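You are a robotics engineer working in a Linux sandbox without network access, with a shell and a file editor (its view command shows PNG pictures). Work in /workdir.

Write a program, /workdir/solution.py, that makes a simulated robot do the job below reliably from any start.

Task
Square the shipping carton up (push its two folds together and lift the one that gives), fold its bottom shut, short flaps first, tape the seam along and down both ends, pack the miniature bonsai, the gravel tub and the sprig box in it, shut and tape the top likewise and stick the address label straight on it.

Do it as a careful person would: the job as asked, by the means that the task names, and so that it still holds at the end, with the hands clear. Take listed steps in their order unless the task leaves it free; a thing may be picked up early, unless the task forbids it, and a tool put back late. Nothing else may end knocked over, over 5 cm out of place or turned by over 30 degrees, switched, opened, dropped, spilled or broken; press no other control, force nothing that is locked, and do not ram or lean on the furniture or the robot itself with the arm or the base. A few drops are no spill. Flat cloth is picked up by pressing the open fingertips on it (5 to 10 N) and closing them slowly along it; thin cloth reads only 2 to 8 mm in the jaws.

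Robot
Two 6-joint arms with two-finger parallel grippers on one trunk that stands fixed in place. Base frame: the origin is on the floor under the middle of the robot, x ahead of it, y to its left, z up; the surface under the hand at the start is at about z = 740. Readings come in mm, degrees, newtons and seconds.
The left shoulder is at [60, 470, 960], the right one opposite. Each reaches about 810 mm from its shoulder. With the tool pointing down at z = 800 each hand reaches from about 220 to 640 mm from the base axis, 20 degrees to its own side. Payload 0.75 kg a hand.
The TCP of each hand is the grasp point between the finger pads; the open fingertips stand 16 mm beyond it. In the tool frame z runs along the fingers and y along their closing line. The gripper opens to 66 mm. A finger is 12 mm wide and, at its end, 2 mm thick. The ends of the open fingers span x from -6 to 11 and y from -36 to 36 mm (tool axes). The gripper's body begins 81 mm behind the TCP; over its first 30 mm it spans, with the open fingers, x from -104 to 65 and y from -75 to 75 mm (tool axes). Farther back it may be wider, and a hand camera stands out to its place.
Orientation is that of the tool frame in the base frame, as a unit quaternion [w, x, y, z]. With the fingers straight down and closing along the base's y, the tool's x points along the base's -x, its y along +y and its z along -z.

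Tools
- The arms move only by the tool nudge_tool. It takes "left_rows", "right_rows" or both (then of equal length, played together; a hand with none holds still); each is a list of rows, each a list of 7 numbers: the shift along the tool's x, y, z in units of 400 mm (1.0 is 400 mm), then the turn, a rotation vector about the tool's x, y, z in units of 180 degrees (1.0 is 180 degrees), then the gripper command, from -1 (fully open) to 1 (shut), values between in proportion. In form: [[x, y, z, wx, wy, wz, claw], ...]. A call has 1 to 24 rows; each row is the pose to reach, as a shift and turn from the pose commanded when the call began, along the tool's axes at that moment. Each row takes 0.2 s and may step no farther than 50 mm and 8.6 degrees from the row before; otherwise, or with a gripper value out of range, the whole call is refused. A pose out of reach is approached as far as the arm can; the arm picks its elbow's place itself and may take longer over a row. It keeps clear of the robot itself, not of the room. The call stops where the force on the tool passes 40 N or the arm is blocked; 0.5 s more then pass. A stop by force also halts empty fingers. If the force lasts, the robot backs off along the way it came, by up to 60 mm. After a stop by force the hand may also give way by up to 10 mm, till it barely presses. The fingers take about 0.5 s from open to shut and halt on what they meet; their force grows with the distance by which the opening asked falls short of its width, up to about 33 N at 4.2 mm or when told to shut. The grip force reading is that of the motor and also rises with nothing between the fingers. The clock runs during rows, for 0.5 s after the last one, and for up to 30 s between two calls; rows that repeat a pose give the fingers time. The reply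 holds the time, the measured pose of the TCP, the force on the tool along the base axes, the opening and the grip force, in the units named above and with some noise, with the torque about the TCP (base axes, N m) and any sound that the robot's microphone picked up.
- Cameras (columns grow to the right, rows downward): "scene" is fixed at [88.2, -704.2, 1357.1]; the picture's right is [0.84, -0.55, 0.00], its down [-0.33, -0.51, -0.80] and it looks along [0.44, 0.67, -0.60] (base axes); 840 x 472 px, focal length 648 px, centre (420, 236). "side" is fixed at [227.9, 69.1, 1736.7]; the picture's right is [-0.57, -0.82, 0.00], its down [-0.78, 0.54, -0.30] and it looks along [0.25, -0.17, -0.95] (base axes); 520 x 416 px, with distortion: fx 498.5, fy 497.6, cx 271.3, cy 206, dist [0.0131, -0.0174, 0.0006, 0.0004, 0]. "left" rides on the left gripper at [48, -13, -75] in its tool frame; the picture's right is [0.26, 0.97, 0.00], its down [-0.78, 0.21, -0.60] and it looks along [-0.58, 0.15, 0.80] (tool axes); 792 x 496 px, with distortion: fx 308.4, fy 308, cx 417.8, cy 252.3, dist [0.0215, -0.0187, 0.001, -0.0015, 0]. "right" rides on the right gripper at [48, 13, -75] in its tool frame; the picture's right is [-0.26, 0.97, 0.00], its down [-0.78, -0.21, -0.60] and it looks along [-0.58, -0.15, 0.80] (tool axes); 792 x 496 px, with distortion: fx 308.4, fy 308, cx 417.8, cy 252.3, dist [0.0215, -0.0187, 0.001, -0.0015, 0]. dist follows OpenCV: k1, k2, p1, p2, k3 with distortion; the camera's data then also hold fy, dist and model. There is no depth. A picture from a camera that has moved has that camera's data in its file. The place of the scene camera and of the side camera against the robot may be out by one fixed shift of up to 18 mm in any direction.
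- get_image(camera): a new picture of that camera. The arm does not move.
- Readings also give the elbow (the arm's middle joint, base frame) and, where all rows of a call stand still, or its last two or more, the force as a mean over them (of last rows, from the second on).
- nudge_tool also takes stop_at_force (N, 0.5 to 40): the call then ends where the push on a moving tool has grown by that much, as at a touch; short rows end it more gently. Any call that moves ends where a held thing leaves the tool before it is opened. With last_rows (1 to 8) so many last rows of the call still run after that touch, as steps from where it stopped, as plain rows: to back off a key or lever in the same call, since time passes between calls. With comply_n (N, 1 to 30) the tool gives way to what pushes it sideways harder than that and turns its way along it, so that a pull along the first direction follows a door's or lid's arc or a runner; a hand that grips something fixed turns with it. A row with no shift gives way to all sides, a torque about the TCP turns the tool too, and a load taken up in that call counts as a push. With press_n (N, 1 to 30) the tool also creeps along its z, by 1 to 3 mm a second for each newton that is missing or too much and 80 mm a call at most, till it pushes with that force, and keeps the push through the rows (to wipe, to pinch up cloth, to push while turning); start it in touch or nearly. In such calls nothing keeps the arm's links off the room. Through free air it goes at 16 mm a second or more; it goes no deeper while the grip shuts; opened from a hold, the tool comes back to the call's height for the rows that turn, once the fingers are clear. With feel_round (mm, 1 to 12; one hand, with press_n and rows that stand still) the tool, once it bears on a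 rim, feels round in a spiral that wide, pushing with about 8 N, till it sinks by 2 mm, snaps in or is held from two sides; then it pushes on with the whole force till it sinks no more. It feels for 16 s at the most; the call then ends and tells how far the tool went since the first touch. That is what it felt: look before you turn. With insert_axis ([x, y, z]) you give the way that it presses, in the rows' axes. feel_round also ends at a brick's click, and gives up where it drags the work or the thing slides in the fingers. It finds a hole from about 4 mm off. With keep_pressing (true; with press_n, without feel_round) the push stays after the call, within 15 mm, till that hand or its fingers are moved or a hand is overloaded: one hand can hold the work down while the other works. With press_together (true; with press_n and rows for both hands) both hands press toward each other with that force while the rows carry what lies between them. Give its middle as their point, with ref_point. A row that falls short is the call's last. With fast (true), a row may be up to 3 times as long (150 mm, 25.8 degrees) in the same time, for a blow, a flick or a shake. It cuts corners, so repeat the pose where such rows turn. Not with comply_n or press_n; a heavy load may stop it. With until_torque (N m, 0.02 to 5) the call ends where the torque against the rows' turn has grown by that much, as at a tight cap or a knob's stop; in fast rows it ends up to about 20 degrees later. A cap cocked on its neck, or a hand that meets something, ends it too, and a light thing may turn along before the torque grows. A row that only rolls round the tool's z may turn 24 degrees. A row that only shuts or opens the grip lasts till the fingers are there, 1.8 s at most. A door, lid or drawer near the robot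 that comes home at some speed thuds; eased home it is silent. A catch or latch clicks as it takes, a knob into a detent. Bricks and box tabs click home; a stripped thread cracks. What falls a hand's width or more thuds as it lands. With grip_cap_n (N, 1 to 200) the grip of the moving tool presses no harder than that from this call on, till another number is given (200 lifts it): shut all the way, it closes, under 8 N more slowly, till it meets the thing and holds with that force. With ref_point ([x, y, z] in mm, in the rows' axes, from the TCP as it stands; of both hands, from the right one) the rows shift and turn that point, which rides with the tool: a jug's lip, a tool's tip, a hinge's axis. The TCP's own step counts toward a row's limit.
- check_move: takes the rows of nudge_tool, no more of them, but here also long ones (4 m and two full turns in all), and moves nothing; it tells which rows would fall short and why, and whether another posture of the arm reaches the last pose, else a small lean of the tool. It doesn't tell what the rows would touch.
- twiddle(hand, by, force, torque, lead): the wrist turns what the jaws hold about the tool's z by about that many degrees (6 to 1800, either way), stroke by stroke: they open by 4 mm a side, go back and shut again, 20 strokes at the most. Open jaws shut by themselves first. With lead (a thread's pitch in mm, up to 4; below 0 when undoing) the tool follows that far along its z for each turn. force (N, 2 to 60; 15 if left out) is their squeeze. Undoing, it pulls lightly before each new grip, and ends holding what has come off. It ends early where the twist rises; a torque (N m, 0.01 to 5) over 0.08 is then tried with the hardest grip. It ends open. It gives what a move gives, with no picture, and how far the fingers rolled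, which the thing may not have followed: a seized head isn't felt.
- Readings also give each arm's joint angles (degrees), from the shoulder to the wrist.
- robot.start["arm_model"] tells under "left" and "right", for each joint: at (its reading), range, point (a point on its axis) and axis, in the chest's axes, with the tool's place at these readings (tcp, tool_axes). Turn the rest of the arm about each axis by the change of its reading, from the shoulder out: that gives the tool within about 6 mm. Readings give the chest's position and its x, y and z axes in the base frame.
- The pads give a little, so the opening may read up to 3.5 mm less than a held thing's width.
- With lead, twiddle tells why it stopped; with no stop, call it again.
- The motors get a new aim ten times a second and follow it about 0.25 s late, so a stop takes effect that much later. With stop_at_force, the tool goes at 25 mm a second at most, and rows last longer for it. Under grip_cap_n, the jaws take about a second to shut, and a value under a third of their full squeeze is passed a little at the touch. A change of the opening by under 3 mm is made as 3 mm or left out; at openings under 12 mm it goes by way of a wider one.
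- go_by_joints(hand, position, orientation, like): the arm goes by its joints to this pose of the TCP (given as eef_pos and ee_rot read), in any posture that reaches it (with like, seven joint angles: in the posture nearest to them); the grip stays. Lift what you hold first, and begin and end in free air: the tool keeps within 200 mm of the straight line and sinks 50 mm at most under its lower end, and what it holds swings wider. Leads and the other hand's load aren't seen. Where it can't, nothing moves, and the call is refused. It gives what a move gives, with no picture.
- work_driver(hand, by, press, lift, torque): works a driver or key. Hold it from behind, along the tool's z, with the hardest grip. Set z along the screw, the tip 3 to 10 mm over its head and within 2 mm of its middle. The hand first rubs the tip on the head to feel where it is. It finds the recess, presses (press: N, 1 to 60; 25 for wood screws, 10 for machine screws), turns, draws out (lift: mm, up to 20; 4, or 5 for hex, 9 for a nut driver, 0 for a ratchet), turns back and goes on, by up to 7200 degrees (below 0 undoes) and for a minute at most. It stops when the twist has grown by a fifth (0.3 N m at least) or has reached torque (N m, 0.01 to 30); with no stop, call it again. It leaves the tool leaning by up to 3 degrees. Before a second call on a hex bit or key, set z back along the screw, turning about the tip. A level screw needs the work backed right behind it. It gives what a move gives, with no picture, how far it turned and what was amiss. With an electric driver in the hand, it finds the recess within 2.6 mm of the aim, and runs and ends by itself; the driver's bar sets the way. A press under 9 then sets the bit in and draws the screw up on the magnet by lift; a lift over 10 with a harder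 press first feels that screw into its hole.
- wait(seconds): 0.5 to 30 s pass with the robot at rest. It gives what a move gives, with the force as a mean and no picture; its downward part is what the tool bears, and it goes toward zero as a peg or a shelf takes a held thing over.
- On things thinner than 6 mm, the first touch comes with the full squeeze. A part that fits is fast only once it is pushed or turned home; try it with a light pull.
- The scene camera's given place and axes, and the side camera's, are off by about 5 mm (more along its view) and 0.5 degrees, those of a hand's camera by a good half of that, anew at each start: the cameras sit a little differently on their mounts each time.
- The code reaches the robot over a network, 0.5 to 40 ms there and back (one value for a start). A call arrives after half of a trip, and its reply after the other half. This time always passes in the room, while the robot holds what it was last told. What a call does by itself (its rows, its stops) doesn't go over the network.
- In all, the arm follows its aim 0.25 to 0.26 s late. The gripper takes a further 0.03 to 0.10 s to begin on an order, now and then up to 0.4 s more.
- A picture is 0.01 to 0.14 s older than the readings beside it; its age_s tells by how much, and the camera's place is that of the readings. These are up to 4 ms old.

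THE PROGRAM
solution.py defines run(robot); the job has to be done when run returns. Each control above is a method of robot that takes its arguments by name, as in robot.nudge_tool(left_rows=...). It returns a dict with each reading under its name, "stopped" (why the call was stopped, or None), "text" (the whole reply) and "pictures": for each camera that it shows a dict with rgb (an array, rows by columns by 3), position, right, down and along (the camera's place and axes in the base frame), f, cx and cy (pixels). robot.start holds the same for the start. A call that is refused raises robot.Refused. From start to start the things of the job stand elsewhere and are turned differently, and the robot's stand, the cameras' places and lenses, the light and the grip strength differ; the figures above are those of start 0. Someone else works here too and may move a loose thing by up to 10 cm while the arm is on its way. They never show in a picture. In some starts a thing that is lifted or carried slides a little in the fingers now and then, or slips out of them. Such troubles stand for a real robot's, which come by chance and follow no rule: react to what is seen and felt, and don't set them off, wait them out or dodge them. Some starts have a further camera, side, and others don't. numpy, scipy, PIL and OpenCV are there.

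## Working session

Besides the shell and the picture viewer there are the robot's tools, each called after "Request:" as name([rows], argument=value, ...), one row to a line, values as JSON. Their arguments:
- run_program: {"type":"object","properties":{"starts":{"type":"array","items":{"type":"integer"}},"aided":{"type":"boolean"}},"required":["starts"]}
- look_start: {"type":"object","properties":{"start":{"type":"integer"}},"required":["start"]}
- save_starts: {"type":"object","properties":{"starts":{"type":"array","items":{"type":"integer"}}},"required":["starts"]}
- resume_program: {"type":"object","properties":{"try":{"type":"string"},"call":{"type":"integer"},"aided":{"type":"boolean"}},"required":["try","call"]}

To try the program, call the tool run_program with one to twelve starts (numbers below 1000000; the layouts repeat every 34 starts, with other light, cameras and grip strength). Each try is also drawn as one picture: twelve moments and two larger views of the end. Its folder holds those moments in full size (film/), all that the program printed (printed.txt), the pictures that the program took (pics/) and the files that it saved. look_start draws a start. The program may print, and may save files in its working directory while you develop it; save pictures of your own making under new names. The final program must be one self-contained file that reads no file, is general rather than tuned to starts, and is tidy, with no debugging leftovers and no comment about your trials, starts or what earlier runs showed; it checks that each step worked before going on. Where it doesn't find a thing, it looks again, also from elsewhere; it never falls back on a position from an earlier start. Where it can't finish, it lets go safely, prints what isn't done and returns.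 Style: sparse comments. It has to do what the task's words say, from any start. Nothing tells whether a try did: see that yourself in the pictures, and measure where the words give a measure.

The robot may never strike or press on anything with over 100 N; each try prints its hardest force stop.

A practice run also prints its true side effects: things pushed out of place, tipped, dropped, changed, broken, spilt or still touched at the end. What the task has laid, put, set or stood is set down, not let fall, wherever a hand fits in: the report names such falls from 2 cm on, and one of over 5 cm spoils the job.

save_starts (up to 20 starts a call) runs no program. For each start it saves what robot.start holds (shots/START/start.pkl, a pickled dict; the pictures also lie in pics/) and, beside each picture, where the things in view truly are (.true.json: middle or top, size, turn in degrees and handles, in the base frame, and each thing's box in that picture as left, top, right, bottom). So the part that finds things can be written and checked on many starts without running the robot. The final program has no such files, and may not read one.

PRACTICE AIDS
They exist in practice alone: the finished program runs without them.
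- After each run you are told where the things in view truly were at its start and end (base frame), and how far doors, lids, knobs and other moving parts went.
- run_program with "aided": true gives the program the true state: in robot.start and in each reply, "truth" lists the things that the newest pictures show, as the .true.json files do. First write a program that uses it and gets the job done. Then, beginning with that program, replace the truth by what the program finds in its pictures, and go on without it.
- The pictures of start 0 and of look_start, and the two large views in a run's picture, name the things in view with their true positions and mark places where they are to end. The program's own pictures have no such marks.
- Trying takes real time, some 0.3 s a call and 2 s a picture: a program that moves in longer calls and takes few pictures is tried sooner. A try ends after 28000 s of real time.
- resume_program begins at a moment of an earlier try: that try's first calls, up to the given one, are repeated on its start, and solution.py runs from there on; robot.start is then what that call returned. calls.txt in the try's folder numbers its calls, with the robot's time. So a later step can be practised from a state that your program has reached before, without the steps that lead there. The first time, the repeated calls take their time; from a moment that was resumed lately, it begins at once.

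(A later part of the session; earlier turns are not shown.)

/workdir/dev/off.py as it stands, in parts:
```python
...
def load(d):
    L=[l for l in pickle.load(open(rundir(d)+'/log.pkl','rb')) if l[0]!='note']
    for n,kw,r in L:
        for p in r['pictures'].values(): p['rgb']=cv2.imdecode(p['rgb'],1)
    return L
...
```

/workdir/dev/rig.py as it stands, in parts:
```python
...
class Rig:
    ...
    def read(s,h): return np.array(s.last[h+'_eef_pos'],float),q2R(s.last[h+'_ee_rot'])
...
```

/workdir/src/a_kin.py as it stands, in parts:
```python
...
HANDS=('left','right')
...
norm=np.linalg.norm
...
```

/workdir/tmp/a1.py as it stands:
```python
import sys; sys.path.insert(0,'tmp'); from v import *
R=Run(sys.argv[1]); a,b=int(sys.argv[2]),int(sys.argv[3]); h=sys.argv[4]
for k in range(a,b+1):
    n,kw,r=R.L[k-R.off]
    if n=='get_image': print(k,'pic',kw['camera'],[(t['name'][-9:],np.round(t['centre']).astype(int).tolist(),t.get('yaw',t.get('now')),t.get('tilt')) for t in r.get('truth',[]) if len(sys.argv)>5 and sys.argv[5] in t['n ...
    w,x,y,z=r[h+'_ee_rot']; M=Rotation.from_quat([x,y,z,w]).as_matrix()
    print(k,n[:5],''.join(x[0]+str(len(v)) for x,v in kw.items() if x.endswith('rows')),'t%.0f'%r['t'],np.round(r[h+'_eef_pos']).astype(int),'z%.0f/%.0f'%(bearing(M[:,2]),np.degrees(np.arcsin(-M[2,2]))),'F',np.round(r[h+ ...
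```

```bash
cd /workdir && ./out 107_start39 . 190 | sed -n '/== 10/,$p' | head -50; ./out 107_start78 . 190 | sed -n '/== 10/,/== 11/p'; cat src/k_pack.py
```

```text
== 10 pack the items #615
619 take sprig box 548,311,37 |T 543,313,757 y-143 t0 0,0,36,20
622 opening 49
627 track 3 <344,52,-100.8 s92.9B 0,0,-21,-21> 96 1.1 |T 337,57 y-100 t90 kt-20 ft-21 lt1 lw88
632 in l:-0.7,-0.3,-0.4 r:-1.8,0.2,0.7 |T 346,105,887 y80 t0
634 low l:0,-0.6,0.8 r:-1.9,0.2,0.7 |T 347,105,780 y80 t0
637 l:-0.7,1.1,-1.7
641 out l:1.4,2.1,-4.6 r:-2,0,0.7 |uvz -60,2.1,-32 y0 t0
645 take gravel tub 329,311,0 |T 322,313,771 y92 t0 320,21,58,0
648 opening 51
653 track 3 <344,54,-100.7 s92.8B 0,0,-21,-21> 93 0.9 |T 338,57 y-100 t90 kt-20 ft-21 lt1 lw88
659 in l:-0.9,-0.2,0.1 r:-2.1,-0.2,0.9 |T 324,-10,901 y-149 t0
663 low l:0,-0.6,-0.5 r:-2.1,-0.2,0.9 |T 325,-10,792 y-149 t0
666 l:0,-0.2,-0.6
670 out l:0.3,-1,-2.8 r:-2.1,-0.2,0.9 |uvz 80,-0.6,-19 y41 t0
674 not found bonsai 445,205,0 37 445,205,0 0 3,3,3 |T 448,213,766 y-27 t93
677 not found bonsai 435,200,0 47 429,195,1 21 3,3,3 |T 448,213,766 y-27 t93
680 not found bonsai 445,200,0 49 440,206,-2.1 7.6 3,3,3 |T 448,213,766 y-27 t93
683 not found bonsai 435,200,0 41 431,193,-2.2 12.3 0.6,0.6,6 |T 448,213,766 y-27 t93
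686 not found bonsai 445,200,0 56 445,199,-0.5 4.2 1,0.9,7.4 |T 448,213,766 y-27 t93
689 not found bonsai 455,205,0 51 464,211,1.1 26 0.5,0.6,5.2 |T 448,213,766 y-27 t93
692 not found bonsai 300,50,0 22 300,50,0 0 10,10,8 |T 448,213,766 y-27 t93
693 not found bonsai 235,315,0 25 235,315,0 0 10,10,8 |T 448,213,766 y-27 t93
694 not found bonsai 235,310,0 25 235,310,0 0 10,10,8 |T 448,213,766 y-27 t93
695 not found bonsai 235,310,0 25 235,310,0 0 10,10,8 |T 448,213,766 y-27 t93
Trouble in the step "pack the items": the bonsai was not found
pack_all:1342 pack:1333 take:783 close_in:755 find:619
716 review <344,54,-100.3 s91.8B 1,-0.5,-20,-21> 95 |T 338,56 y-100 t90 kt-20 ft-21 lt1 lw88
720 not found bonsai 445,205,0 39 445,205,0 0 3,3,3 |T 448,213,766 y-27 t93
723 not found bonsai 435,200,0 47 429,196,1.5 23 3,3,3 |T 448,213,766 y-27 t93
726 not found bonsai 445,200,0 47 442,204,-1.3 8 3,3,3 |T 448,213,766 y-27 t93
729 not found bonsai 435,200,0 40 430,194,0.6 11.7 0.6,0.6,5.8 |T 448,213,766 y-27 t93
732 not found bonsai 445,200,0 54 442,203,-2.2 5.1 0.6,0.8,6.7 |T 448,213,766 y-27 t93
735 not found bonsai 460,205,0 50 463,211,-4.5 25 0.5,0.6,5.2 |T 448,213,766 y-27 t93
738 not found bonsai 300,55,0 22 300,55,0 0 10,10,8 |T 448,213,766 y-27 t93
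739 not found bonsai 235,315,0 25 235,315,0 0 10,10,8 |T 448,213,766 y-27 t93
740 not found bonsai 235,315,0 25 235,315,0 0 10,10,8 |T 448,213,766 y-27 t93
741 not found bonsai 235,315,0 25 235,315,0 0 10,10,8 |T 448,213,766 y-27 t93
Trouble in the step "pack the items": the bonsai was not found
pack_all:1342 pack:1333 take:783 close_in:755 find:619
762 review <344,54,-100.4 s91.9B 1.4,-0.6,-20,-21> 95 |T 338,56 y-100 t90 kt-20 ft-21 lt1 lw88
765 not found bonsai 445,205,0 41 448,203,0 10.5 3,3,3 |T 448,213,766 y-27 t93
768 not found bonsai 435,200,0 48 429,196,1.7 25 3,3,3 |T 448,213,766 y-27 t93
771 not found bonsai 445,200,0 47 441,204,-1.5 8.5 3,3,3 |T 448,213,766 y-27 t93
774 not found bonsai 435,200,0 40 436,193,0.7 9.8 0.9,0.7,6.8 |T 448,213,766 y-27 t93
777 not found bonsai 445,200,0 52 440,203,1 7.5 0.5,0.8,6.4 |T 448,213,766 y-27 t93
780 not found bonsai 455,205,0 50 464,211,-5.1 24 0.5,0.6,5.2 |T 448,213,766 y-27 t93
783 not found bonsai 300,55,0 22 300,55,0 0 10,10,8 |T 448,213,766 y-27 t93
784 not found bonsai 235,310,0 25 235,310,0 0 10,10,8 |T 448,213,766 y-27 t93
785 not found bonsai 235,310,0 25 235,310,0 0 10,10,8 |T 448,213,766 y-27 t93
== 10 pack the items #688
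692 take sprig box 381,309,93 |T 383,310,757 y-89 t0 0,0,36,20
698 opening 49
705 track 3 <376,71,-93.9 s90.4B 0,0,-20,-20> 97 1.2 |T 384,71 y-95 t90 kt-21 ft-20 lw90
708 in l:0.9,-0.1,0.1 r:0.6,-0.8,1.1 |T 387,122,887 y84 t0
711 low l:0.8,-0.2,-0.2 r:0.5,-0.8,1.1 |T 386,122,779 y84 t0
714 l:-0.6,0.8,-2.6
718 out l:-0.1,-1.4,-5.3 r:0.4,-1.2,1.2 |uvz -59,-1.7,-32 y-1 t0
727 take gravel tub 458,357,0 |T 463,358,771 y135 t0 340,21,58,0
731 opening 51
736 track 3 <376,71,-93.9 s89.8B 0,0,-20,-20> 95 0.7 |T 382,72 y-95 t90 kt-21 ft-20 lw90
741 in l:-0.2,-0.5,0.3 r:0.3,-1.4,1.4 |T 378,5,903 y-119 t0
747 low l:-0.1,0.3,-1.5 r:0.3,-1.5,1.5 |T 378,6,793 y-119 t0
750 l:0.3,0,-1.7
754 out l:1.3,-0.1,-4.6 r:0.2,-1.5,1.6 |uvz 78,3.3,-19 y-24 t0
758 take bonsai 550,371,0 |T 556,371,783 y121 t0 340,2,34,0
762 opening 52
767 track 3 <375,70,-94.7 s90.9B 0,0,-20,-20> 69 1.6 |T 382,72 y-95 t90 kt-21 ft-20 lw90
769 track 4 <369,76,-94.3 s90.5B 0,0,-20,-20> 78 1 |T 382,72 y-95 t90 kt-21 ft-20 lw90
773 in l:0.4,0.3,-0.8 r:0.4,0.1,0.2 |T 374,68,914 y-134 t0
779 low l:0,-1.8,1 r:0.8,0.9,0.7 |T 372,54,802 y-143 t43
Trouble in the step "pack the items": stopped in row 1 (left hand): the held thing left the tool; the commanded pose is now the measured one
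pack_all:1342 pack:1336 set_down:790 move:220 play:204 check:213
802 review <367,77,-92.4 s89.8B -1.2,1.4,-21,-21> 67 |T 378,76 y-93 t90 kt-24 ft-20 lw90
== 11 fold the top flaps #805

#: Packing
SLOTS={'sprig box':(-62,0,7.5),'gravel tub':(79,180,7.5),'bonsai':(12,180,3.5)}
SPLAYED={'left':'back','right':'front'}
def splay_pose(carton,hand,style,angle,back=0.):
    """A hand pinching the top edge of a long flap."""
    lean,roll=style; upward=UP*cos(angle)-carton.wall(SPLAYED[hand])[1]*sin(angle); along=-SIDE[hand]*carton.d
    return carton.flap(SPLAYED[hand],angle,66+back,0,np.interp(lean,[35,55],[20,45])*SIDE[hand]),frame(along*sin(lean)-upward*cos(lean),cross(upward,along))@rz(roll)
def splay_move(hand,goal=None):
    def path(carton,style):
        first=getattr(carton,SPLAYED[hand]); last=carton.toward(goal or carton,1)
        return [splay_pose(carton,hand,style,first,35),splay_pose(carton,hand,style,first),*(splay_pose(last,hand,style,angle) for angle in(first,-22,-45))]
    return Move(hand,path,list(product((55,45,35),(0,180))),44)
def in_carton(carton,name,place,style,u):
    """An item's place in the carton, with the heading that spares the wrist a long turn."""
    head=place[2]+bearing(carton.mid-shoulder('left'))-bearing(spot(place)-shoulder('left'))
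    return np.array([*carton.at(u,0,0)[:2],head+wrap(carton.head+SLOTS[name][1]-style[0]-head)])
def lowering(carton,name,place,style):
    """From over the rim to the carton's floor, passing clear of the end walls."""
    u,_,floor=SLOTS[name]; clear=np.clip(u,-52,68)
    return [above(grasp_pose(in_carton(carton,name,place,style,u),style),z) for u,z in((min(clear,20),200),(clear,130),(clear,floor+14),(u,floor+4),(u,floor))]
def packing(carton,name,place,style):
    over=in_carton(carton,name,place,style,np.clip(SLOTS[name][0],-52,20))
    return [*(above(grasp_pose(place,style),z) for z in(0,100)),*carrying(place,over,style,200)]
def pack_move(rig,name,place):
    def path(carton,style): return [grasp_pose(place,style,95),*packing(carton,name,place,style)[::2],*lowering(carton,name,place,style)[:3]]
    return Move('left',path,grasp_styles('left',name,place,True),66,(name,),2)
def packing_place(rig):
    splayed=Carton(375,25,-80,closed_below=True).but(front=-20,back=-20)
    return station(rig,[*(pack_move(rig,name,rig.places[name]) for name in ITEMS if name in rig.things),*map(splay_move,HANDS),*FLAP_MOVES],splayed,range(345,466,15),range(-20,101,15),range(-100,-64,5))
def splay(rig):
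    """Carries the carton to where it is packed and bends its long flaps outward, to let the gripper in."""
    goal=packing_place(rig); within_reach(rig,[splay_move(hand,goal) for hand in HANDS],packing_place); carton,*styles=approach(rig,*(splay_move(hand,goal) for hand in HANDS)); goal=carton.toward(goal.but(shear=carton.shear),1)
    def poses(state,t=0.,back=0.): return {h:splay_pose(state,h,style,getattr(carton,SPLAYED[h])*(1-t)-45*t,back) for h,style in zip(HANDS,styles)}
    def follow(steps): rig.play({h:[step[h] for step in steps] for h in HANDS})
    rig.move_both(poses(carton,0,30)); rig.settle(*HANDS); rig.move_both(poses(carton),15); rig.settle(*HANDS); pinch(rig,HANDS)
    follow([poses(carton.toward(goal,t)) for t in np.linspace(0,1,int(apart(carton,goal)/12)+2)[1:]])
    for hand in HANDS: out=goal.wall(SPLAYED[hand])[1]; rig[hand].exert(out*3-UP*2,cross(UP,out)*.35)
    follow([poses(goal,t) for t in np.linspace(0,1,10)[1:]]); rig.wait(5); DBG_LOOK('splayed')
    for hand in HANDS: rig[hand].exert(); rig[hand].held=None
    follow([poses(goal,t) for t in np.linspace(1,.45,6)[1:]]); rig.grip(HANDS,24,3); rig.move_both(poses(goal,.45,50),15); expect(rig,goal.but(front=-20,back=-20))
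    rest(rig,'right'); carton=track(rig,loose=('front','back'))
    if max(carton.front,carton.back)>-10: raise Trouble('the long flaps do not stay out')
def is_packed(rig,name):
    """Whether the item's colour is seen inside the carton."""
    carton=rig.carton; points=np.array([[carton.at(u,v,-20) for u in range(-100,101,5)] for v in range(-65,66,5)])
    def seen(views): return any((view.past(carton).votes(THINGS[name].marks[0][0],points)[0]>0).sum()>25 for view in views)
    return seen(rig.look('left')) or seen(look_at(rig,'left',carton.mid,distances=(330,400),downs=(88,78)))
def pack(rig,name):
    within_reach(rig,[pack_move(rig,name,rig.places[name])],packing_place); style,=take(rig,'left',name,lambda place:pack_move(rig,name,place).best(rig,rig.carton)[1:]); place=rig.places[name]
    path=packing(rig.carton,name,place,style); rig.move('left',*path[2],step=20); rig.play({'left':path[3:]}); rig.settle('left',tolerance=2,tries=2)
    carton=track(rig,('right',)); path=lowering(carton,name,place,style); rig.move('left',*path[0]); rig.move('left',*path[1],step=20); rig.settle('left'); DBG_LOOK('in',of=name,cam='left')
    rig.move('left',*path[2],step=10); rig.settle('left'); DBG_LOOK('low',of=name,cam='left'); set_down(rig,'left',path[4]); DBG(MISS('left'))
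    rig.move('left',*path[2]); rig.move('left',*path[1],step=25); rig.move('left',*path[0],step=25); DBG_LOOK('out',inside=name,cam='left')
    if not is_packed(rig,name): raise Trouble(f'the {name} is not in the carton')
    rig.packed.append(name)
def pack_all(rig):
    for name in ITEMS:
        if name not in rig.packed: pack(rig,name)
```

```bash
cd /workdir && ./out 107_start39 . 190 | sed -n '/== 1 /,/== 2/p' | head -30; ./out 107_start35 . 190 | sed -n '/== 1 /,/== 2/p' | head -30; cat src/d_find.py
```

```text
== 1 make room for the carton #55
58 take bonsai 461,187,0 |T 454,189,783 y51 t0 320,0,28,0
62 opening 52
68 parked bonsai 460,310,13.5 20
71 take gravel tub 333,93,0 |T 326,96,771 y68 t0 300,0,45,0
74 opening 50
80 parked gravel tub 330,310,23 20
83 take sprig box 454,60,-52 |T 446,62,757 y128 t0 0,0,24,0
87 opening 49
93 parked sprig box 550,310,37 105
== 2 open the carton #93
== 1 make room for the carton #57
60 take sprig box 260,222,-91 |T 256,223,757 y-91 t0 0,0,24,0
63 opening 49
69 parked sprig box 260,310,-79 20
73 take gravel tub 378,204,0 |T 374,203,771 y100 t0 280,0,45,0
79 opening 50
85 parked gravel tub 380,310,13.6 20
89 take bonsai 364,125,0 |T 360,124,783 y-84 t0 320,0,28,0
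93 opening 51
Trouble in the step "make room for the carton": stopped in row 7 (left hand): the held thing left the tool; the commanded pose is now the measured one
make_room:818 set_down:790 move:220 play:204 check:213
118 review <426,-94,-95.1 s2.0L 0,0,0,0> 99 |T 423,-92 y-95 t0 
== 2 open the carton #121

#: Finding things
def calibrate(rig,views,carton,reaches=(70,40,20,10,5,4)):
    """Learns the joints' offsets and the cameras' errors from many views of the flat carton."""
    share={'scene':slice(3,9),'left':slice(9,27),'right':slice(27,45)}; guess=np.r_[carton.x,carton.y,carton.head,np.zeros(42)]
    spread=[40,40,10,12,12,12,.5,.5,.5,*[.7,.25,.25,3,2,3,2.5,2.5,2,.25,.25,.25,3,3,1.5,.2,.2,.01]*2]
    x=np.r_[guess[:3],rig.scene_error,rig['left'].error,rig['right'].error]
    def state(x):
        for view in views: view.place(x[share[view.name]])
        return carton.but(x=x[0],y=x[1],head=x[2])
    for reach in reaches:
        parts=state(x).parts(); seen=[edges(view,parts,reach,9.) for view in views]
        def errors(x):
            points=corners(state(x).parts())
            return np.concatenate([((view.pixels(weights@points)-uv)*normal).sum(1) for view,(weights,uv,normal,_) in zip(views,seen)])
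        x,left,doubt=solve(errors,x,guess,spread,max(1.2,reach/3))
    rig.scene_error=x[share['scene']]
    for hand,arm in rig.arms.items(): arm.error=x[share[hand]]; arm.goal=None
    return state(x),(np.abs(left)<1.5).sum()/sum(s[3] for s in seen)
def disc(x,y,z,r): return np.array([p for p in patch(x-r,x+r,y-r,y+r,z,7) if np.hypot(p[0]-x,p[1]-y)<=r])

class Thing:
    """How a thing looks: its parts, coloured marks to search for, the headings to try and its bounds."""
    def __init__(self,parts,marks,heads,*bounds): self.parts,self.marks,self.heads,self.bounds=parts,marks,heads,bounds

THINGS={
 'leaflet':Thing([('white',slab(np.array([-211,-96,0.]),*np.array([[422,0,0],[0,145.5,265],[0,2,0]])))],
    [('white',np.array([(x,145*t-96,265*t) for x in range(-200,201,20) for t in(.02,.3,.6,.95)])),('table',patch(-200,200,-112,-112,0,20))],range(-130,-49,5),((-212,-97,0),(212,97,90)),((-212,-49,0),(212,97,180)),((-212,0,0),(212,97,267))),
 'tape gun':Thing([('red',bar(-152.5,-23.6,-16.8,29,10.7,15,5)),('card',drum(37.2,10.1,4.5,53.5,54.1,n=36)),('red',drum(37.2,10.1,53.5,55.2,36,n=36))],
    [('red',patch(-148,-28,-24,-10,42,7)),('red',disc(36,10,54,28))],range(-180,180,6),((-154,-30,0),(0,-5,45)),((-20,-25,0),(93,42,56)),((2,-50,0),(70,65,56)),((70,-63,0),(156,0,58))),
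 'overturned gun':Thing(placed([('red',bar(-152.5,-23.6,16.8,26,10.7,15,5)),('card',drum(37.2,-10.1,2,51,54.1,n=36)),('solid',np.array([[(x,y,z) for x,y in((-40,-18),(72,-19),(147,52),(147,57),(-40,42))] for z in(53,55)],float))],0,ry(-2.7)),
    [('red',patch(-148,-45,10,24,39,6)),('card',np.c_[37+45*cos(np.arange(205,340,5)),-10+45*sin(np.arange(205,340,5)),np.full(27,50)]),('solid',patch(-30,90,10,38,54,14))],range(-180,180,6),((-154,5,0),(0,30,45)),((-40,-65,0),(156,63,58))),
 'label':Thing([('white',brick((-38.3,-58,75.4),(38.3,58,75.9))),('',brick((-60,-33,0),(60,85,74)))],
    [('white',patch(-35,35,-54,54,75)),('solid',patch(-50,50,-25,75,36,20)),('dark',np.vstack([patch(x,x,-20,75,72,5) for x in(-50,50)]))],range(-140,-39,5),((-60,-33,0),(60,85,77)),((-39,-58,68),(39,0,77))),
 'sprig box':Thing([('purple',brick((-45,-25,0),(45,25,35)))],[('purple',patch(-42,42,-22,22,34,7)),('purple',patch(-42,42,-22,22,12,14))],range(-90,90,10),((-45,-25,0),(45,25,35))),
 'gravel tub':Thing([('green',drum(0,0,52,62,26))],[('green',disc(0,0,60,22)),('solid',disc(0,0,12,15))],[0],((-26,-26,0),(26,26,62))),
 'bonsai':Thing([('white',drum(0,0,26.3,28.3,27)),('red',drum(0,0,49,65.4,15.4,25.7)),('red',drum(0,0,65.4,81.8,25.7,15.4))],
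    [('red',np.vstack([disc(0,0,z,15) for z in(54,72)])),('solid',disc(0,0,12,20))],[0],((-28,-28,0),(28,28,87)))}
ITEMS=('sprig box','gravel tub','bonsai')
GUNS=('tape gun','overturned gun')
FIRST_SEEN=('leaflet','tape gun','label',*ITEMS)
def spot(place,z=0.): return np.array([place[0],place[1],TABLE+z])
def note(rig,name,place):
    thing=THINGS[name]; head=place[2]*(len(thing.heads)>1); rig.places[name]=np.array([*place[:2],head]); rig.things[name]=block(spot(place),head,*thing.bounds)
def sighting(rig,views,name,near):
    """The share of a thing's outline that is confirmed at its likeliest place, and that place; no share if it is not found."""
    thing=THINGS[name]; low,high=((220,-760),(940,rig.ground[:,1].max()+55)) if near is None else(near[:2]-130,near[:2]+130)
    def fitted(guess,spread): return fit(views,lambda x:placed(thing.parts,spot(x),rz(x[2])),guess,spread,(12,6,4),5.)
    taken=[rig.things[other] for other in('leaflet','label',*GUNS*(name not in GUNS)) if other!=name and other in rig.things]
    guess,votes=search(views,thing.marks,low,high,thing.heads,8 if name=='leaflet' else 5,taken); place,share,doubt=fitted(guess,(10,10,8))
    found=votes>(0 if name=='sprig box' else.25) and share>.45 and doubt[:2].max()<2.5
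    if near is not None:
        again,confirmed,doubt=fitted(near,(3,3,3))
        if confirmed>(share-.05 if found else.6) and doubt[:2].min()<1.5: place,share,found=again,confirmed,True
        place[2]=near[2]+wrap(place[2]-near[2],180 if name=='sprig box' else 360)
    if not found and name!='overturned gun': DBG('not found',name,guess,votes*100,place,share*100,doubt,TRUE(name.replace('overturned ','')))
    return share*found,place
def locate(rig,views,name,near=None):
    """Looks for a thing all over the table, or at and round a known place. Tells whether it was found. A gun that fell may lie either way up."""
    views=[view.past(rig.carton) for view in views]; names=GUNS if name in GUNS and not any(gun in rig.things for gun in GUNS) and rig.gun_out else[name]
    (share,place),name=max(((sighting(rig,views,name,near),name) for name in names),key=lambda option:option[0][0])
    if share: note(rig,name,place)
    return share>0
def vantages(rig,hand,target,distances,downs=(85,68,50)):
    """Postures, clear of everything, from which a hand's camera sees the target above its fingertips."""
    sight=frame(np.array([-.32,-.1*SIDE[hand],.95]),np.array([0,1.,0])); Q=[]
    for distance,down,head,roll in product(distances,downs,range(0,360,30),range(0,360,30)):
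        R=orient(head,down,roll); q=ik(hand,target-R[:,2]*distance-R@sight.T@rig[hand].lens[0],R@sight.T)
        if q is not None and (q>Q_LOW+12).all() and (q<Q_HIGH-12).all() and q[4]>22 and q[2]>36: Q.append(q)
    return np.array(Q)[rig.clearance(hand,np.array(Q),66)>40] if Q else np.zeros((0,6))
def effort(Q,q): return norm((Q-q)*[2,2,1.5,1,1,.6],axis=-1)
def look_from(rig,hand,q): rig.travel(hand,fk(hand,q),66); return rig.look(hand)
def look_at(rig,hand,target,others=(),distances=(260,340),downs=(85,68,50)):
    """A hand camera's view of the target, from another side than the other views."""
    Q=vantages(rig,hand,target,distances,downs)
    if not len(Q): return []
    p,R=chains(hand,Q)[2:]; rays=unit(p+R@rig[hand].lens[0]-target); apart=np.min([np.full(len(Q),.7),*(norm(rays-unit(view.p-target),axis=1) for view in others)],0)
    return look_from(rig,hand,Q[(300*apart-effort(Q,rig[hand].q)+60*rays[:,2]).argmax()])
def rest(rig,hand): rig.travel(hand,(np.array([330,-420.*SIDE[hand],1030]),orient(0,80)))
def find(rig,name,hands=HANDS):
    """Looks for a thing where it was, then from other sides and over the rest of the table."""
    near=rig.places.get(name); views=[]
    for k,target in enumerate([near]*2*(near is not None)+[(330,220),(530,200),(400,400),(420,-50),(620,-150),(480,-480),(650,-560)][::-1 if name in GUNS else 1]):
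        hand='left' if target[1]>-60 and 'left' in hands else hands[-1]; views=views[-3:]+look_at(rig,hand,spot(target,30),views[-1:])
        if locate(rig,views+rig.look('scene'),name,near if k<2 else None): return rig.places[name]
    raise Trouble(f'the {name} was not found')
def expect(rig,carton): rig.carton=carton; rig.things['carton']=carton.block()
def track(rig,hands=HANDS,loose=(),place=25,shear=3):
    """Fits the carton to new pictures. If doubt is left, the given hands look from elsewhere."""
    guess=rig.carton; views=rig.look('scene',*HANDS); hands=[hand for hand in hands if not rig[hand].held]
    for attempt in range(5):
        state,share,doubt=guess.matched(views,loose,place,shear)
        if share<.7: state,share,doubt=max((state,share,doubt),guess.sought(views,130).matched(views,loose,25,shear),key=lambda result:result[1])
        DBG('track',len(views),state,share*100,doubt,TRUE())
        state=state.settled()
        surprise=hands and attempt<2 and any(abs(getattr(state,name)-getattr(guess,name))>9 for name in loose)
        if share>.6 and not surprise and doubt<(3.5 if not hands else 1.2 if attempt<3 else 2): expect(rig,state); return state
        if not hands: break
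        if share>.6: rig.things['carton']=state.block()
        views=views+look_at(rig,hands[attempt%len(hands)],rig.things['carton'][0],views,(280,360))
    raise Trouble('the carton does not look as it should')
def review(rig):
    """Finds out afresh in what state the carton is, trying each that a failed step may have left."""
    last=rig.carton; views=rig.look('scene'); bodies=[last]
    for hand in HANDS*2: views+=look_at(rig,hand,rig.things['carton'][0],views,(330,420)); rest(rig,hand)
    if last.closed_below: pass
    elif last.front>70: bodies.append(Carton(last.x,last.y,last.head-25,closed_below=True))
    elif last.left<10: bodies+=[Carton(last.x,last.y,last.head,*state) for state in((3,True),(22,True),(45,True),(45,False),(75,False),(110,False))]
    states=[guess.matched(views,shear=8)[0] for guess in(last,*(body.sought(views,200) for body in bodies))]
    state=max(states,key=lambda state:state.support(views)+15*(state is states[0])); state,share,_=state.matched(views,FLAPS[::-1]*(not state.lying)); DBG('review',state,share*100,TRUE())
    if share<.6: raise Trouble('the carton is not in a state that is known')
    expect(rig,state.settled())
def front_edge(views):
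    """The table's near edge as the coefficients of x over y."""
    X,Y=np.meshgrid(np.arange(170,420,4.),np.arange(-400,451,20.)); points=np.dstack([X,Y,X*0+TABLE]); votes=0
    for view in views:
        colours=view.sample(view.colours,view.pixels(points)); votes=votes+view.shows(points)*(2*colour_is('table',colours)+colour_is('card',colours)-1)
    rise=cv2.filter2D(np.clip(votes,-1,1),-1,np.r_[-np.ones(8),0,np.ones(8)][None]); rows=rise.max(1)>10; x,y=X[0,rise.argmax(1)][rows],Y[rows,0]
    if len(x)<5: raise Trouble("the table's edge was not seen")
    lines=[(slope,np.median(x-slope*y)) for slope in np.arange(-.3,.3,.01)]
    return np.array(min(lines,key=lambda line:np.median(np.abs(np.polyval(line,y)-x))))
def safe_ground(views):
    """Points on the left half of the table that lie well within its edges."""
    X,Y=np.meshgrid(np.arange(180,640,10.),np.arange(-100,600,10.)); points=np.dstack([X,Y,X*0+TABLE])
    votes,known=np.sum([view.votes('table',points) for view in views],0); seen=cv2.morphologyEx(np.uint8(votes>.2-.4*known),cv2.MORPH_OPEN,np.ones((3,3)))
    border=max(cv2.findContours(seen,cv2.RETR_EXTERNAL,cv2.CHAIN_APPROX_SIMPLE)[0],key=cv2.contourArea)
    return points[(cv2.erode(cv2.fillConvexPoly(seen*0,cv2.convexHull(border),1),np.ones((9,9)))>0)&(X>255)&(X<560)&(Y<480)]
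def survey(rig):
    """Calibrates the arms on the flat carton and finds everything else."""
    views=rig.look('scene',*HANDS); flat=Carton(0,0,0,2,True)
    rig.things={'unseen':block(UP*TABLE,0,((590,-530,0),(850,170,270)),((250,-600,0),(750,600,90)))}
    for hand in HANDS: rest(rig,hand)
    views+=rig.look('scene'); scene=views[-1]
    for hand in HANDS[::-1]:
        views+=look_at(rig,hand,spot((430,-30-100*SIDE[hand])),distances=(400,460))
        (flat.x,flat.y,flat.head),votes=search(views,flat.marks(),(280,-340),(640,120),range(-130,-29,5),8); rest(rig,hand)
        if votes>.5: break
    if votes<.3: raise Trouble('the flat carton was not found')
    views=[scene]
    for hand in HANDS:
        Q=np.vstack([vantages(rig,hand,flat.at(u,v,10),(250,340)) for u,v in((-30,-70),(-30,70),(75,0),(180,-70),(180,70))]); chosen=[Q[effort(Q,rig[hand].q).argmin()]]
        Q=Q[(np.abs(Q[:,3])<75)&(np.abs(Q[:,5]-chosen[0][5])<130)]
        for _ in range(7): chosen.append(Q[np.min([effort(Q,q) for q in chosen],0).argmax()])
        while chosen: views+=look_from(rig,hand,chosen.pop(effort(np.array(chosen),rig[hand].q).argmin()))
        rest(rig,hand)
    flat,share=calibrate(rig,views,flat); DBG('share',share*100,flat,TRUE())
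    if share<.68: raise Trouble('the views of the flat carton do not agree')
    for hand,place in(('right',(480,-480)),('left',(330,200)),('left',(540,200)),('left',(380,380))): views+=look_at(rig,hand,spot(place),distances=(330,400))
    rig.edge=front_edge(views); rig.ground=safe_ground(views)
    for name in FIRST_SEEN:
        if not locate(rig,views,name): find(rig,name)
    expect(rig,flat); del rig.things['unseen']; DBG(rig.places,rig.edge*[100,1])
```

```bash
cd /workdir && python3 tmp/v.py 107_start34 416 490; python3 tmp/a1.py 107_start34 416 424 right | cut -c1-200; python3 - <<'E'
from PIL import Image
import glob
f=sorted(glob.glob('/workdir/runs/107_start34/film/*'))[-1]; print(f)
E
python3 tmp/v.py 107_start34 2 700 445 473 476 479
```

```text
418r 432s 434l 437r 440l 443r 446r 447s 449r 450s 463r 464s 470r 471s 473r 474s 476l 477s 479l 480s 482l 483s 485l 486s
416 nudge r5 t566 [ 513 -497  772] z12/50 F [0 0 0] o22  
417 nudge r8 t568 [ 513 -499  859] z11/51 F [ 1  0 -6] o22  
418 pic right []
419 nudge r4 t569 [ 513 -499  919] z11/51 F [ 0  0 -7] o22  
420 nudge r13 t572 [ 540 -444 1017] z36/44 F [-3  1 -5] o22  
421 nudge r13 t575 [ 533 -399 1098] z54/36 F [1 1 1] o0 stopped in row 11 (right hand): the held thing left the tool thud
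422 nudge l4 t577 [ 533 -399 1098] z54/36 F [1 0 0] o0  
423 nudge r4 t578 [ 533 -399 1100] z54/36 F [ 1  0 -3] o66  
424 nudge l3 t579 [ 534 -399 1100] z54/36 F [ 1 -1 -2] o66  
/workdir/runs/107_start34/film/11_1009s.pngTraceback (most recent call last):
  File "/workdir/tmp/v.py", line 25, in <module>
    else: mont([pic(R.view(int(k))) for k in sys.argv[4:]],int(sys.argv[2]),int(sys.argv[3]))
                    ~~~~~~^^^^^^^^
  File "/workdir/tmp/v.py", line 17, in view
    c=s.pics[k]; p=s.L[k-s.off][2]['pictures'][c]; return View(s.at(k),c,dict(p,rgb=cv2.imdecode(p['rgb'],1)))
      ~~~~~~^^^
KeyError: 445
```

View /workdir/tmp/m.png

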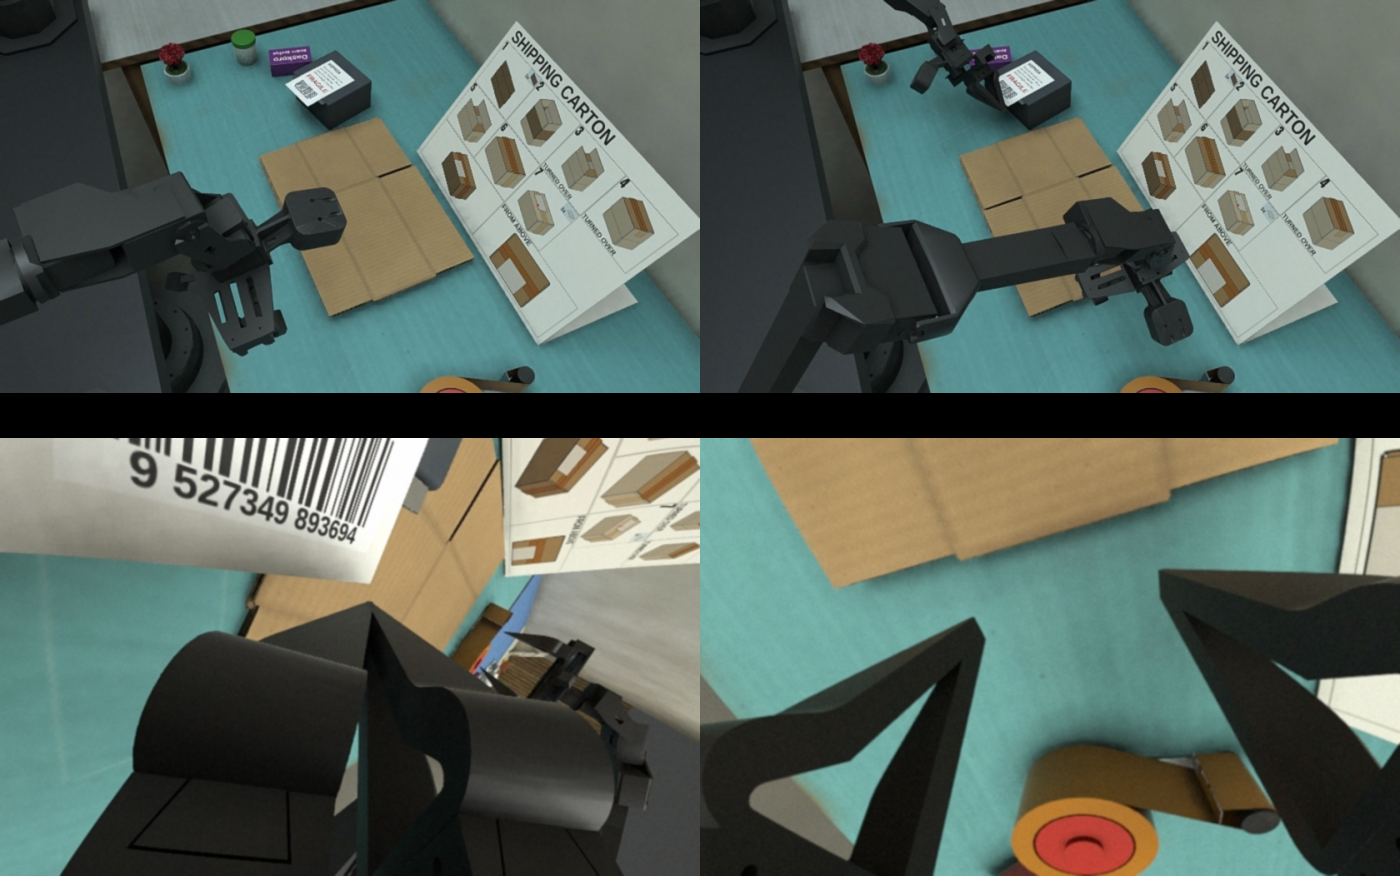

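```bash
cd /workdir && python3 tmp/v.py 107_start34 2 700 447 470 473 418; ./out 107_start39 'bonsai' 190 | head -5; python3 tmp/a1.py 107_start39 56 72 left bonsai | cut -c1-200
```

```text
# runs/107_start39
55 leaflet=838,-228,-88 tape gun=450,-515,-0.8 label=585,68,-73 sprig box=453,59,-52 gravel tub=333,93,0 bonsai=461,186,0 0,258
58 take bonsai 461,187,0 |T 454,189,783 y51 t0 320,0,28,0
68 parked bonsai 460,310,13.5 20
674 not found bonsai 445,205,0 37 445,205,0 0 3,3,3 |T 448,213,766 y-27 t93
56 nudge l8 t98 [453 191 864] z139/89 F [-3  2  0] o66  
57 pic left [('re bonsai', [454, 189, 783], 51.0, 0)]
58 pic scene [('re bonsai', [454, 189, 783], 51.0, 0)]
59 nudge l1 t98 [454 191 830] z135/88 F [ 0 -1  0] o66  
60 nudge l4 t100 [455 191 771] z137/89 F [ 0 -2  1] o66  
61 nudge l1 t101 [455 193 768] z139/89 F [0 1 1] o66  
62 nudge l6 t102 [456 193 769] z135/88 F [-1  0  0] o52  
63 nudge l1 t104 [457 192 787] z143/89 F [ 3 -1 -4] o52  
64 nudge l5 t105 [454 316 786] z157/88 F [ 5 -2 -3] o52  
65 nudge l2 t106 [455 315 772] z157/89 F [1 0 0] o52  
66 nudge l1 t107 [456 314 769] z154/89 F [-6  2  7] o52  
67 nudge l4 t108 [454 316 766] z148/88 F [-1  0  1] o66  
68 nudge l3 t109 [455 315 837] z154/88 F [ 0  0 -2] o66  
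69 nudge l7 t111 [328  99 882] z121/88 F [-2  4  0] o66  
70 pic left [('re bonsai', [451, 206, 766], -14.0, 92)]
71 pic scene [('re bonsai', [450, 206, 766], -14.0, 92)]
72 nudge l1 t112 [327  99 848] z113/89 F [0 0 1] o66  
```

View /workdir/tmp/m.png

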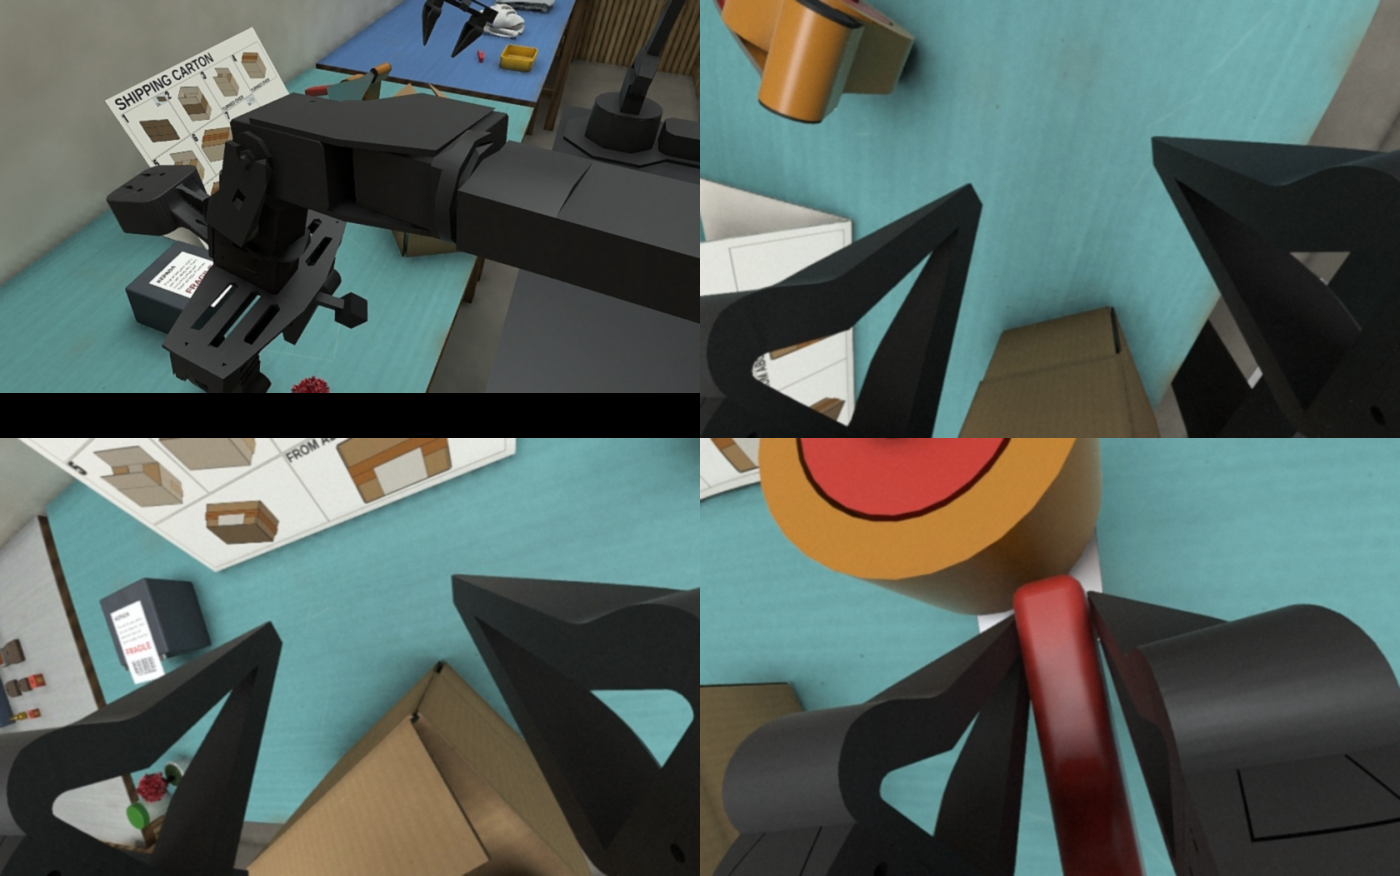

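```bash
cd /workdir && cat > tmp/slips.py <<'E'
exec(open('/workdir/dev/off.py').read())
import glob
for d in sorted(glob.glob('runs/09*')+glob.glob('runs/1*')):
    try: L=pickle.load(open(d+'/log.pkl','rb'))
    except Exception: continue
    if len(L)<300: continue
    took={}
    for k,(n,kw,r) in enumerate(L):
        for h in HANDS:
            if h+'_opening' in r and k and n=='nudge_tool' and kw.get(h+'_rows') and kw[h+'_rows'][-1][6]>.9 and 'grip_cap_n' in kw and r[h+'_opening']>10: took[h]=(k,r['t'],np.array(r[h+'_eef_pos']),r[h+'_opening'],r[h+'_grasp_force'])
        s=r.get('stopped') or ''
        if 'left the tool' in s:
            h='left' if 'left hand' in s else 'right'; k0,t0,p0,o,g=took.get(h,(0,0,np.zeros(3),0,0)); p=np.array(r[h+'_eef_pos']); dist=sum(norm(np.array(b[2][h+'_eef_pos'])-a[2][h+'_eef_pos']) for a,b in zip(L[k0:k],L[k0+1:k+1]) if h+'_eef_pos' in a[2] and h+'_eef_pos' in b[2])
            after={}
            for _,_,q in L[k+1:k+40]:
                for t in q.get('truth',[]):
                    for nm in('gun','bonsai','tub','sprig'):
                        if nm in t['name'] and nm not in after: after[nm]=t
            before=None
            names=['gun'] if o<30 else ['bonsai','tub','sprig']
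            last={}
            for _,_,q in L[:k0]:
                for t in q.get('truth',[]):
                    for nm in names:
                        if nm in t['name']: last[nm]=t
            nm=min(last,key=lambda nm:norm(np.array(last[nm]['centre'][:2])-p0[:2])) if last else '?'
            a=after.get(nm,{})
            print(d[5:],k,nm,'grip %.0f'%g,'dt %.0f path %.0f rise %.0f'%(r['t']-t0,dist,p[2]-p0[2]),p.round(),'->',a.get('centre'),'tilt',a.get('tilt'))
E
python3 tmp/slips.py
```

```text
091_start1 929 gun grip 33 dt 2 path 87 rise 86 [ 380. -532.  860.] -> [404.0, -528.0, 769.0] tilt 0
091_start2 861 gun grip 22 dt 2 path 28 rise -28 [373. 152. 890.] -> [473.0, -506.0, 769.0] tilt 0
092_start11 711 bonsai grip 9 dt 2 path 109 rise 109 [409. 415. 882.] -> [407.0, 419.0, 783.0] tilt 0
092_start8 845 gun grip 21 dt 3 path 119 rise 119 [ 581. -583.  891.] -> [605.0, -597.0, 769.0] tilt 0
093_start10 791 bonsai grip 9 dt 21 path 522 rise 20 [368.  81. 797.] -> [368.0, 166.0, 773.0] tilt 90
093_start11 565 bonsai grip 9 dt 576 path 4427 rise 44 [307. 136. 811.] -> [408.0, 413.0, 783.0] tilt 0
093_start11 659 bonsai grip 9 dt 712 path 6494 rise 46 [306. 138. 813.] -> [408.0, 413.0, 783.0] tilt 0
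093_start12 450 gun grip 33 dt 5 path 243 rise 213 [ 494. -564.  988.] -> [644.0, -655.0, 768.0] tilt 174
093_start13 1235 gun grip 24 dt 71 path 1025 rise 254 [ 542. -389. 1028.] -> [641.0, -469.0, 767.0] tilt 176
093_start2 108 bonsai grip 8 dt 2 path 110 rise 110 [447.  95. 879.] -> [447.0, 88.0, 783.0] tilt 0
093_start2 624 sprig grip 9 dt 1 path 87 rise 87 [337. 328. 864.] -> [332.0, 315.0, 757.0] tilt 0
093_start2 659 sprig grip 9 dt 2 path 89 rise 88 [347. 333. 866.] -> [340.0, 324.0, 757.0] tilt 0
097_start14 402 gun grip 33 dt 8 path 252 rise 246 [ 536. -492. 1020.] -> [655.0, -504.0, 769.0] tilt 0
097_start17 65 bonsai grip 8 dt 3 path 98 rise 20 [422. 302. 789.] -> [432.0, 298.0, 783.0] tilt 0
099_start14 869 gun grip 33 dt 7 path 234 rise 210 [ 529. -478.  984.] -> [672.0, -494.0, 769.0] tilt 0
099_start25 578 gun grip 32 dt 4 path 89 rise 154 [ 422. -478.  927.] -> [426.0, -501.0, 769.0] tilt 0
099_start26 82 bonsai grip 8 dt 2 path 44 rise 20 [309.   9. 790.] -> [314.0, 14.0, 783.0] tilt 0
099_start26 998 gun grip 28 dt 7 path 228 rise 207 [ 545. -502.  976.] -> [649.0, -500.0, 769.0] tilt 0
099_start27 840 gun grip 25 dt 7 path 256 rise 206 [ 524. -509.  976.] -> [649.0, -534.0, 769.0] tilt 0
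103_start44 979 gun grip 26 dt 108 path 1804 rise 151 [ 499. -524.  920.] -> [566.0, -522.0, 769.0] tilt 0
103_start44 1021 gun grip 26 dt 6 path 217 rise 62 [ 499. -525.  832.] -> [527.0, -401.0, 769.0] tilt 0
107_start34 421 gun grip 33 dt 10 path 296 rise 326 [ 533. -399. 1098.] -> [708.0, -530.0, 789.0] tilt 90
107_start35 96 bonsai grip 9 dt 6 path 415 rise 16 [492. 309. 784.] -> [488.0, 318.0, 783.0] tilt 0
107_start38 618 sprig grip 10 dt 5 path 276 rise 202 [465. 333. 977.] -> [453.0, 364.0, 757.0] tilt 0
107_start78 780 bonsai grip 9 dt 20 path 635 rise 8 [376.  65. 780.] -> [375.0, 53.0, 803.0] tilt 41
```

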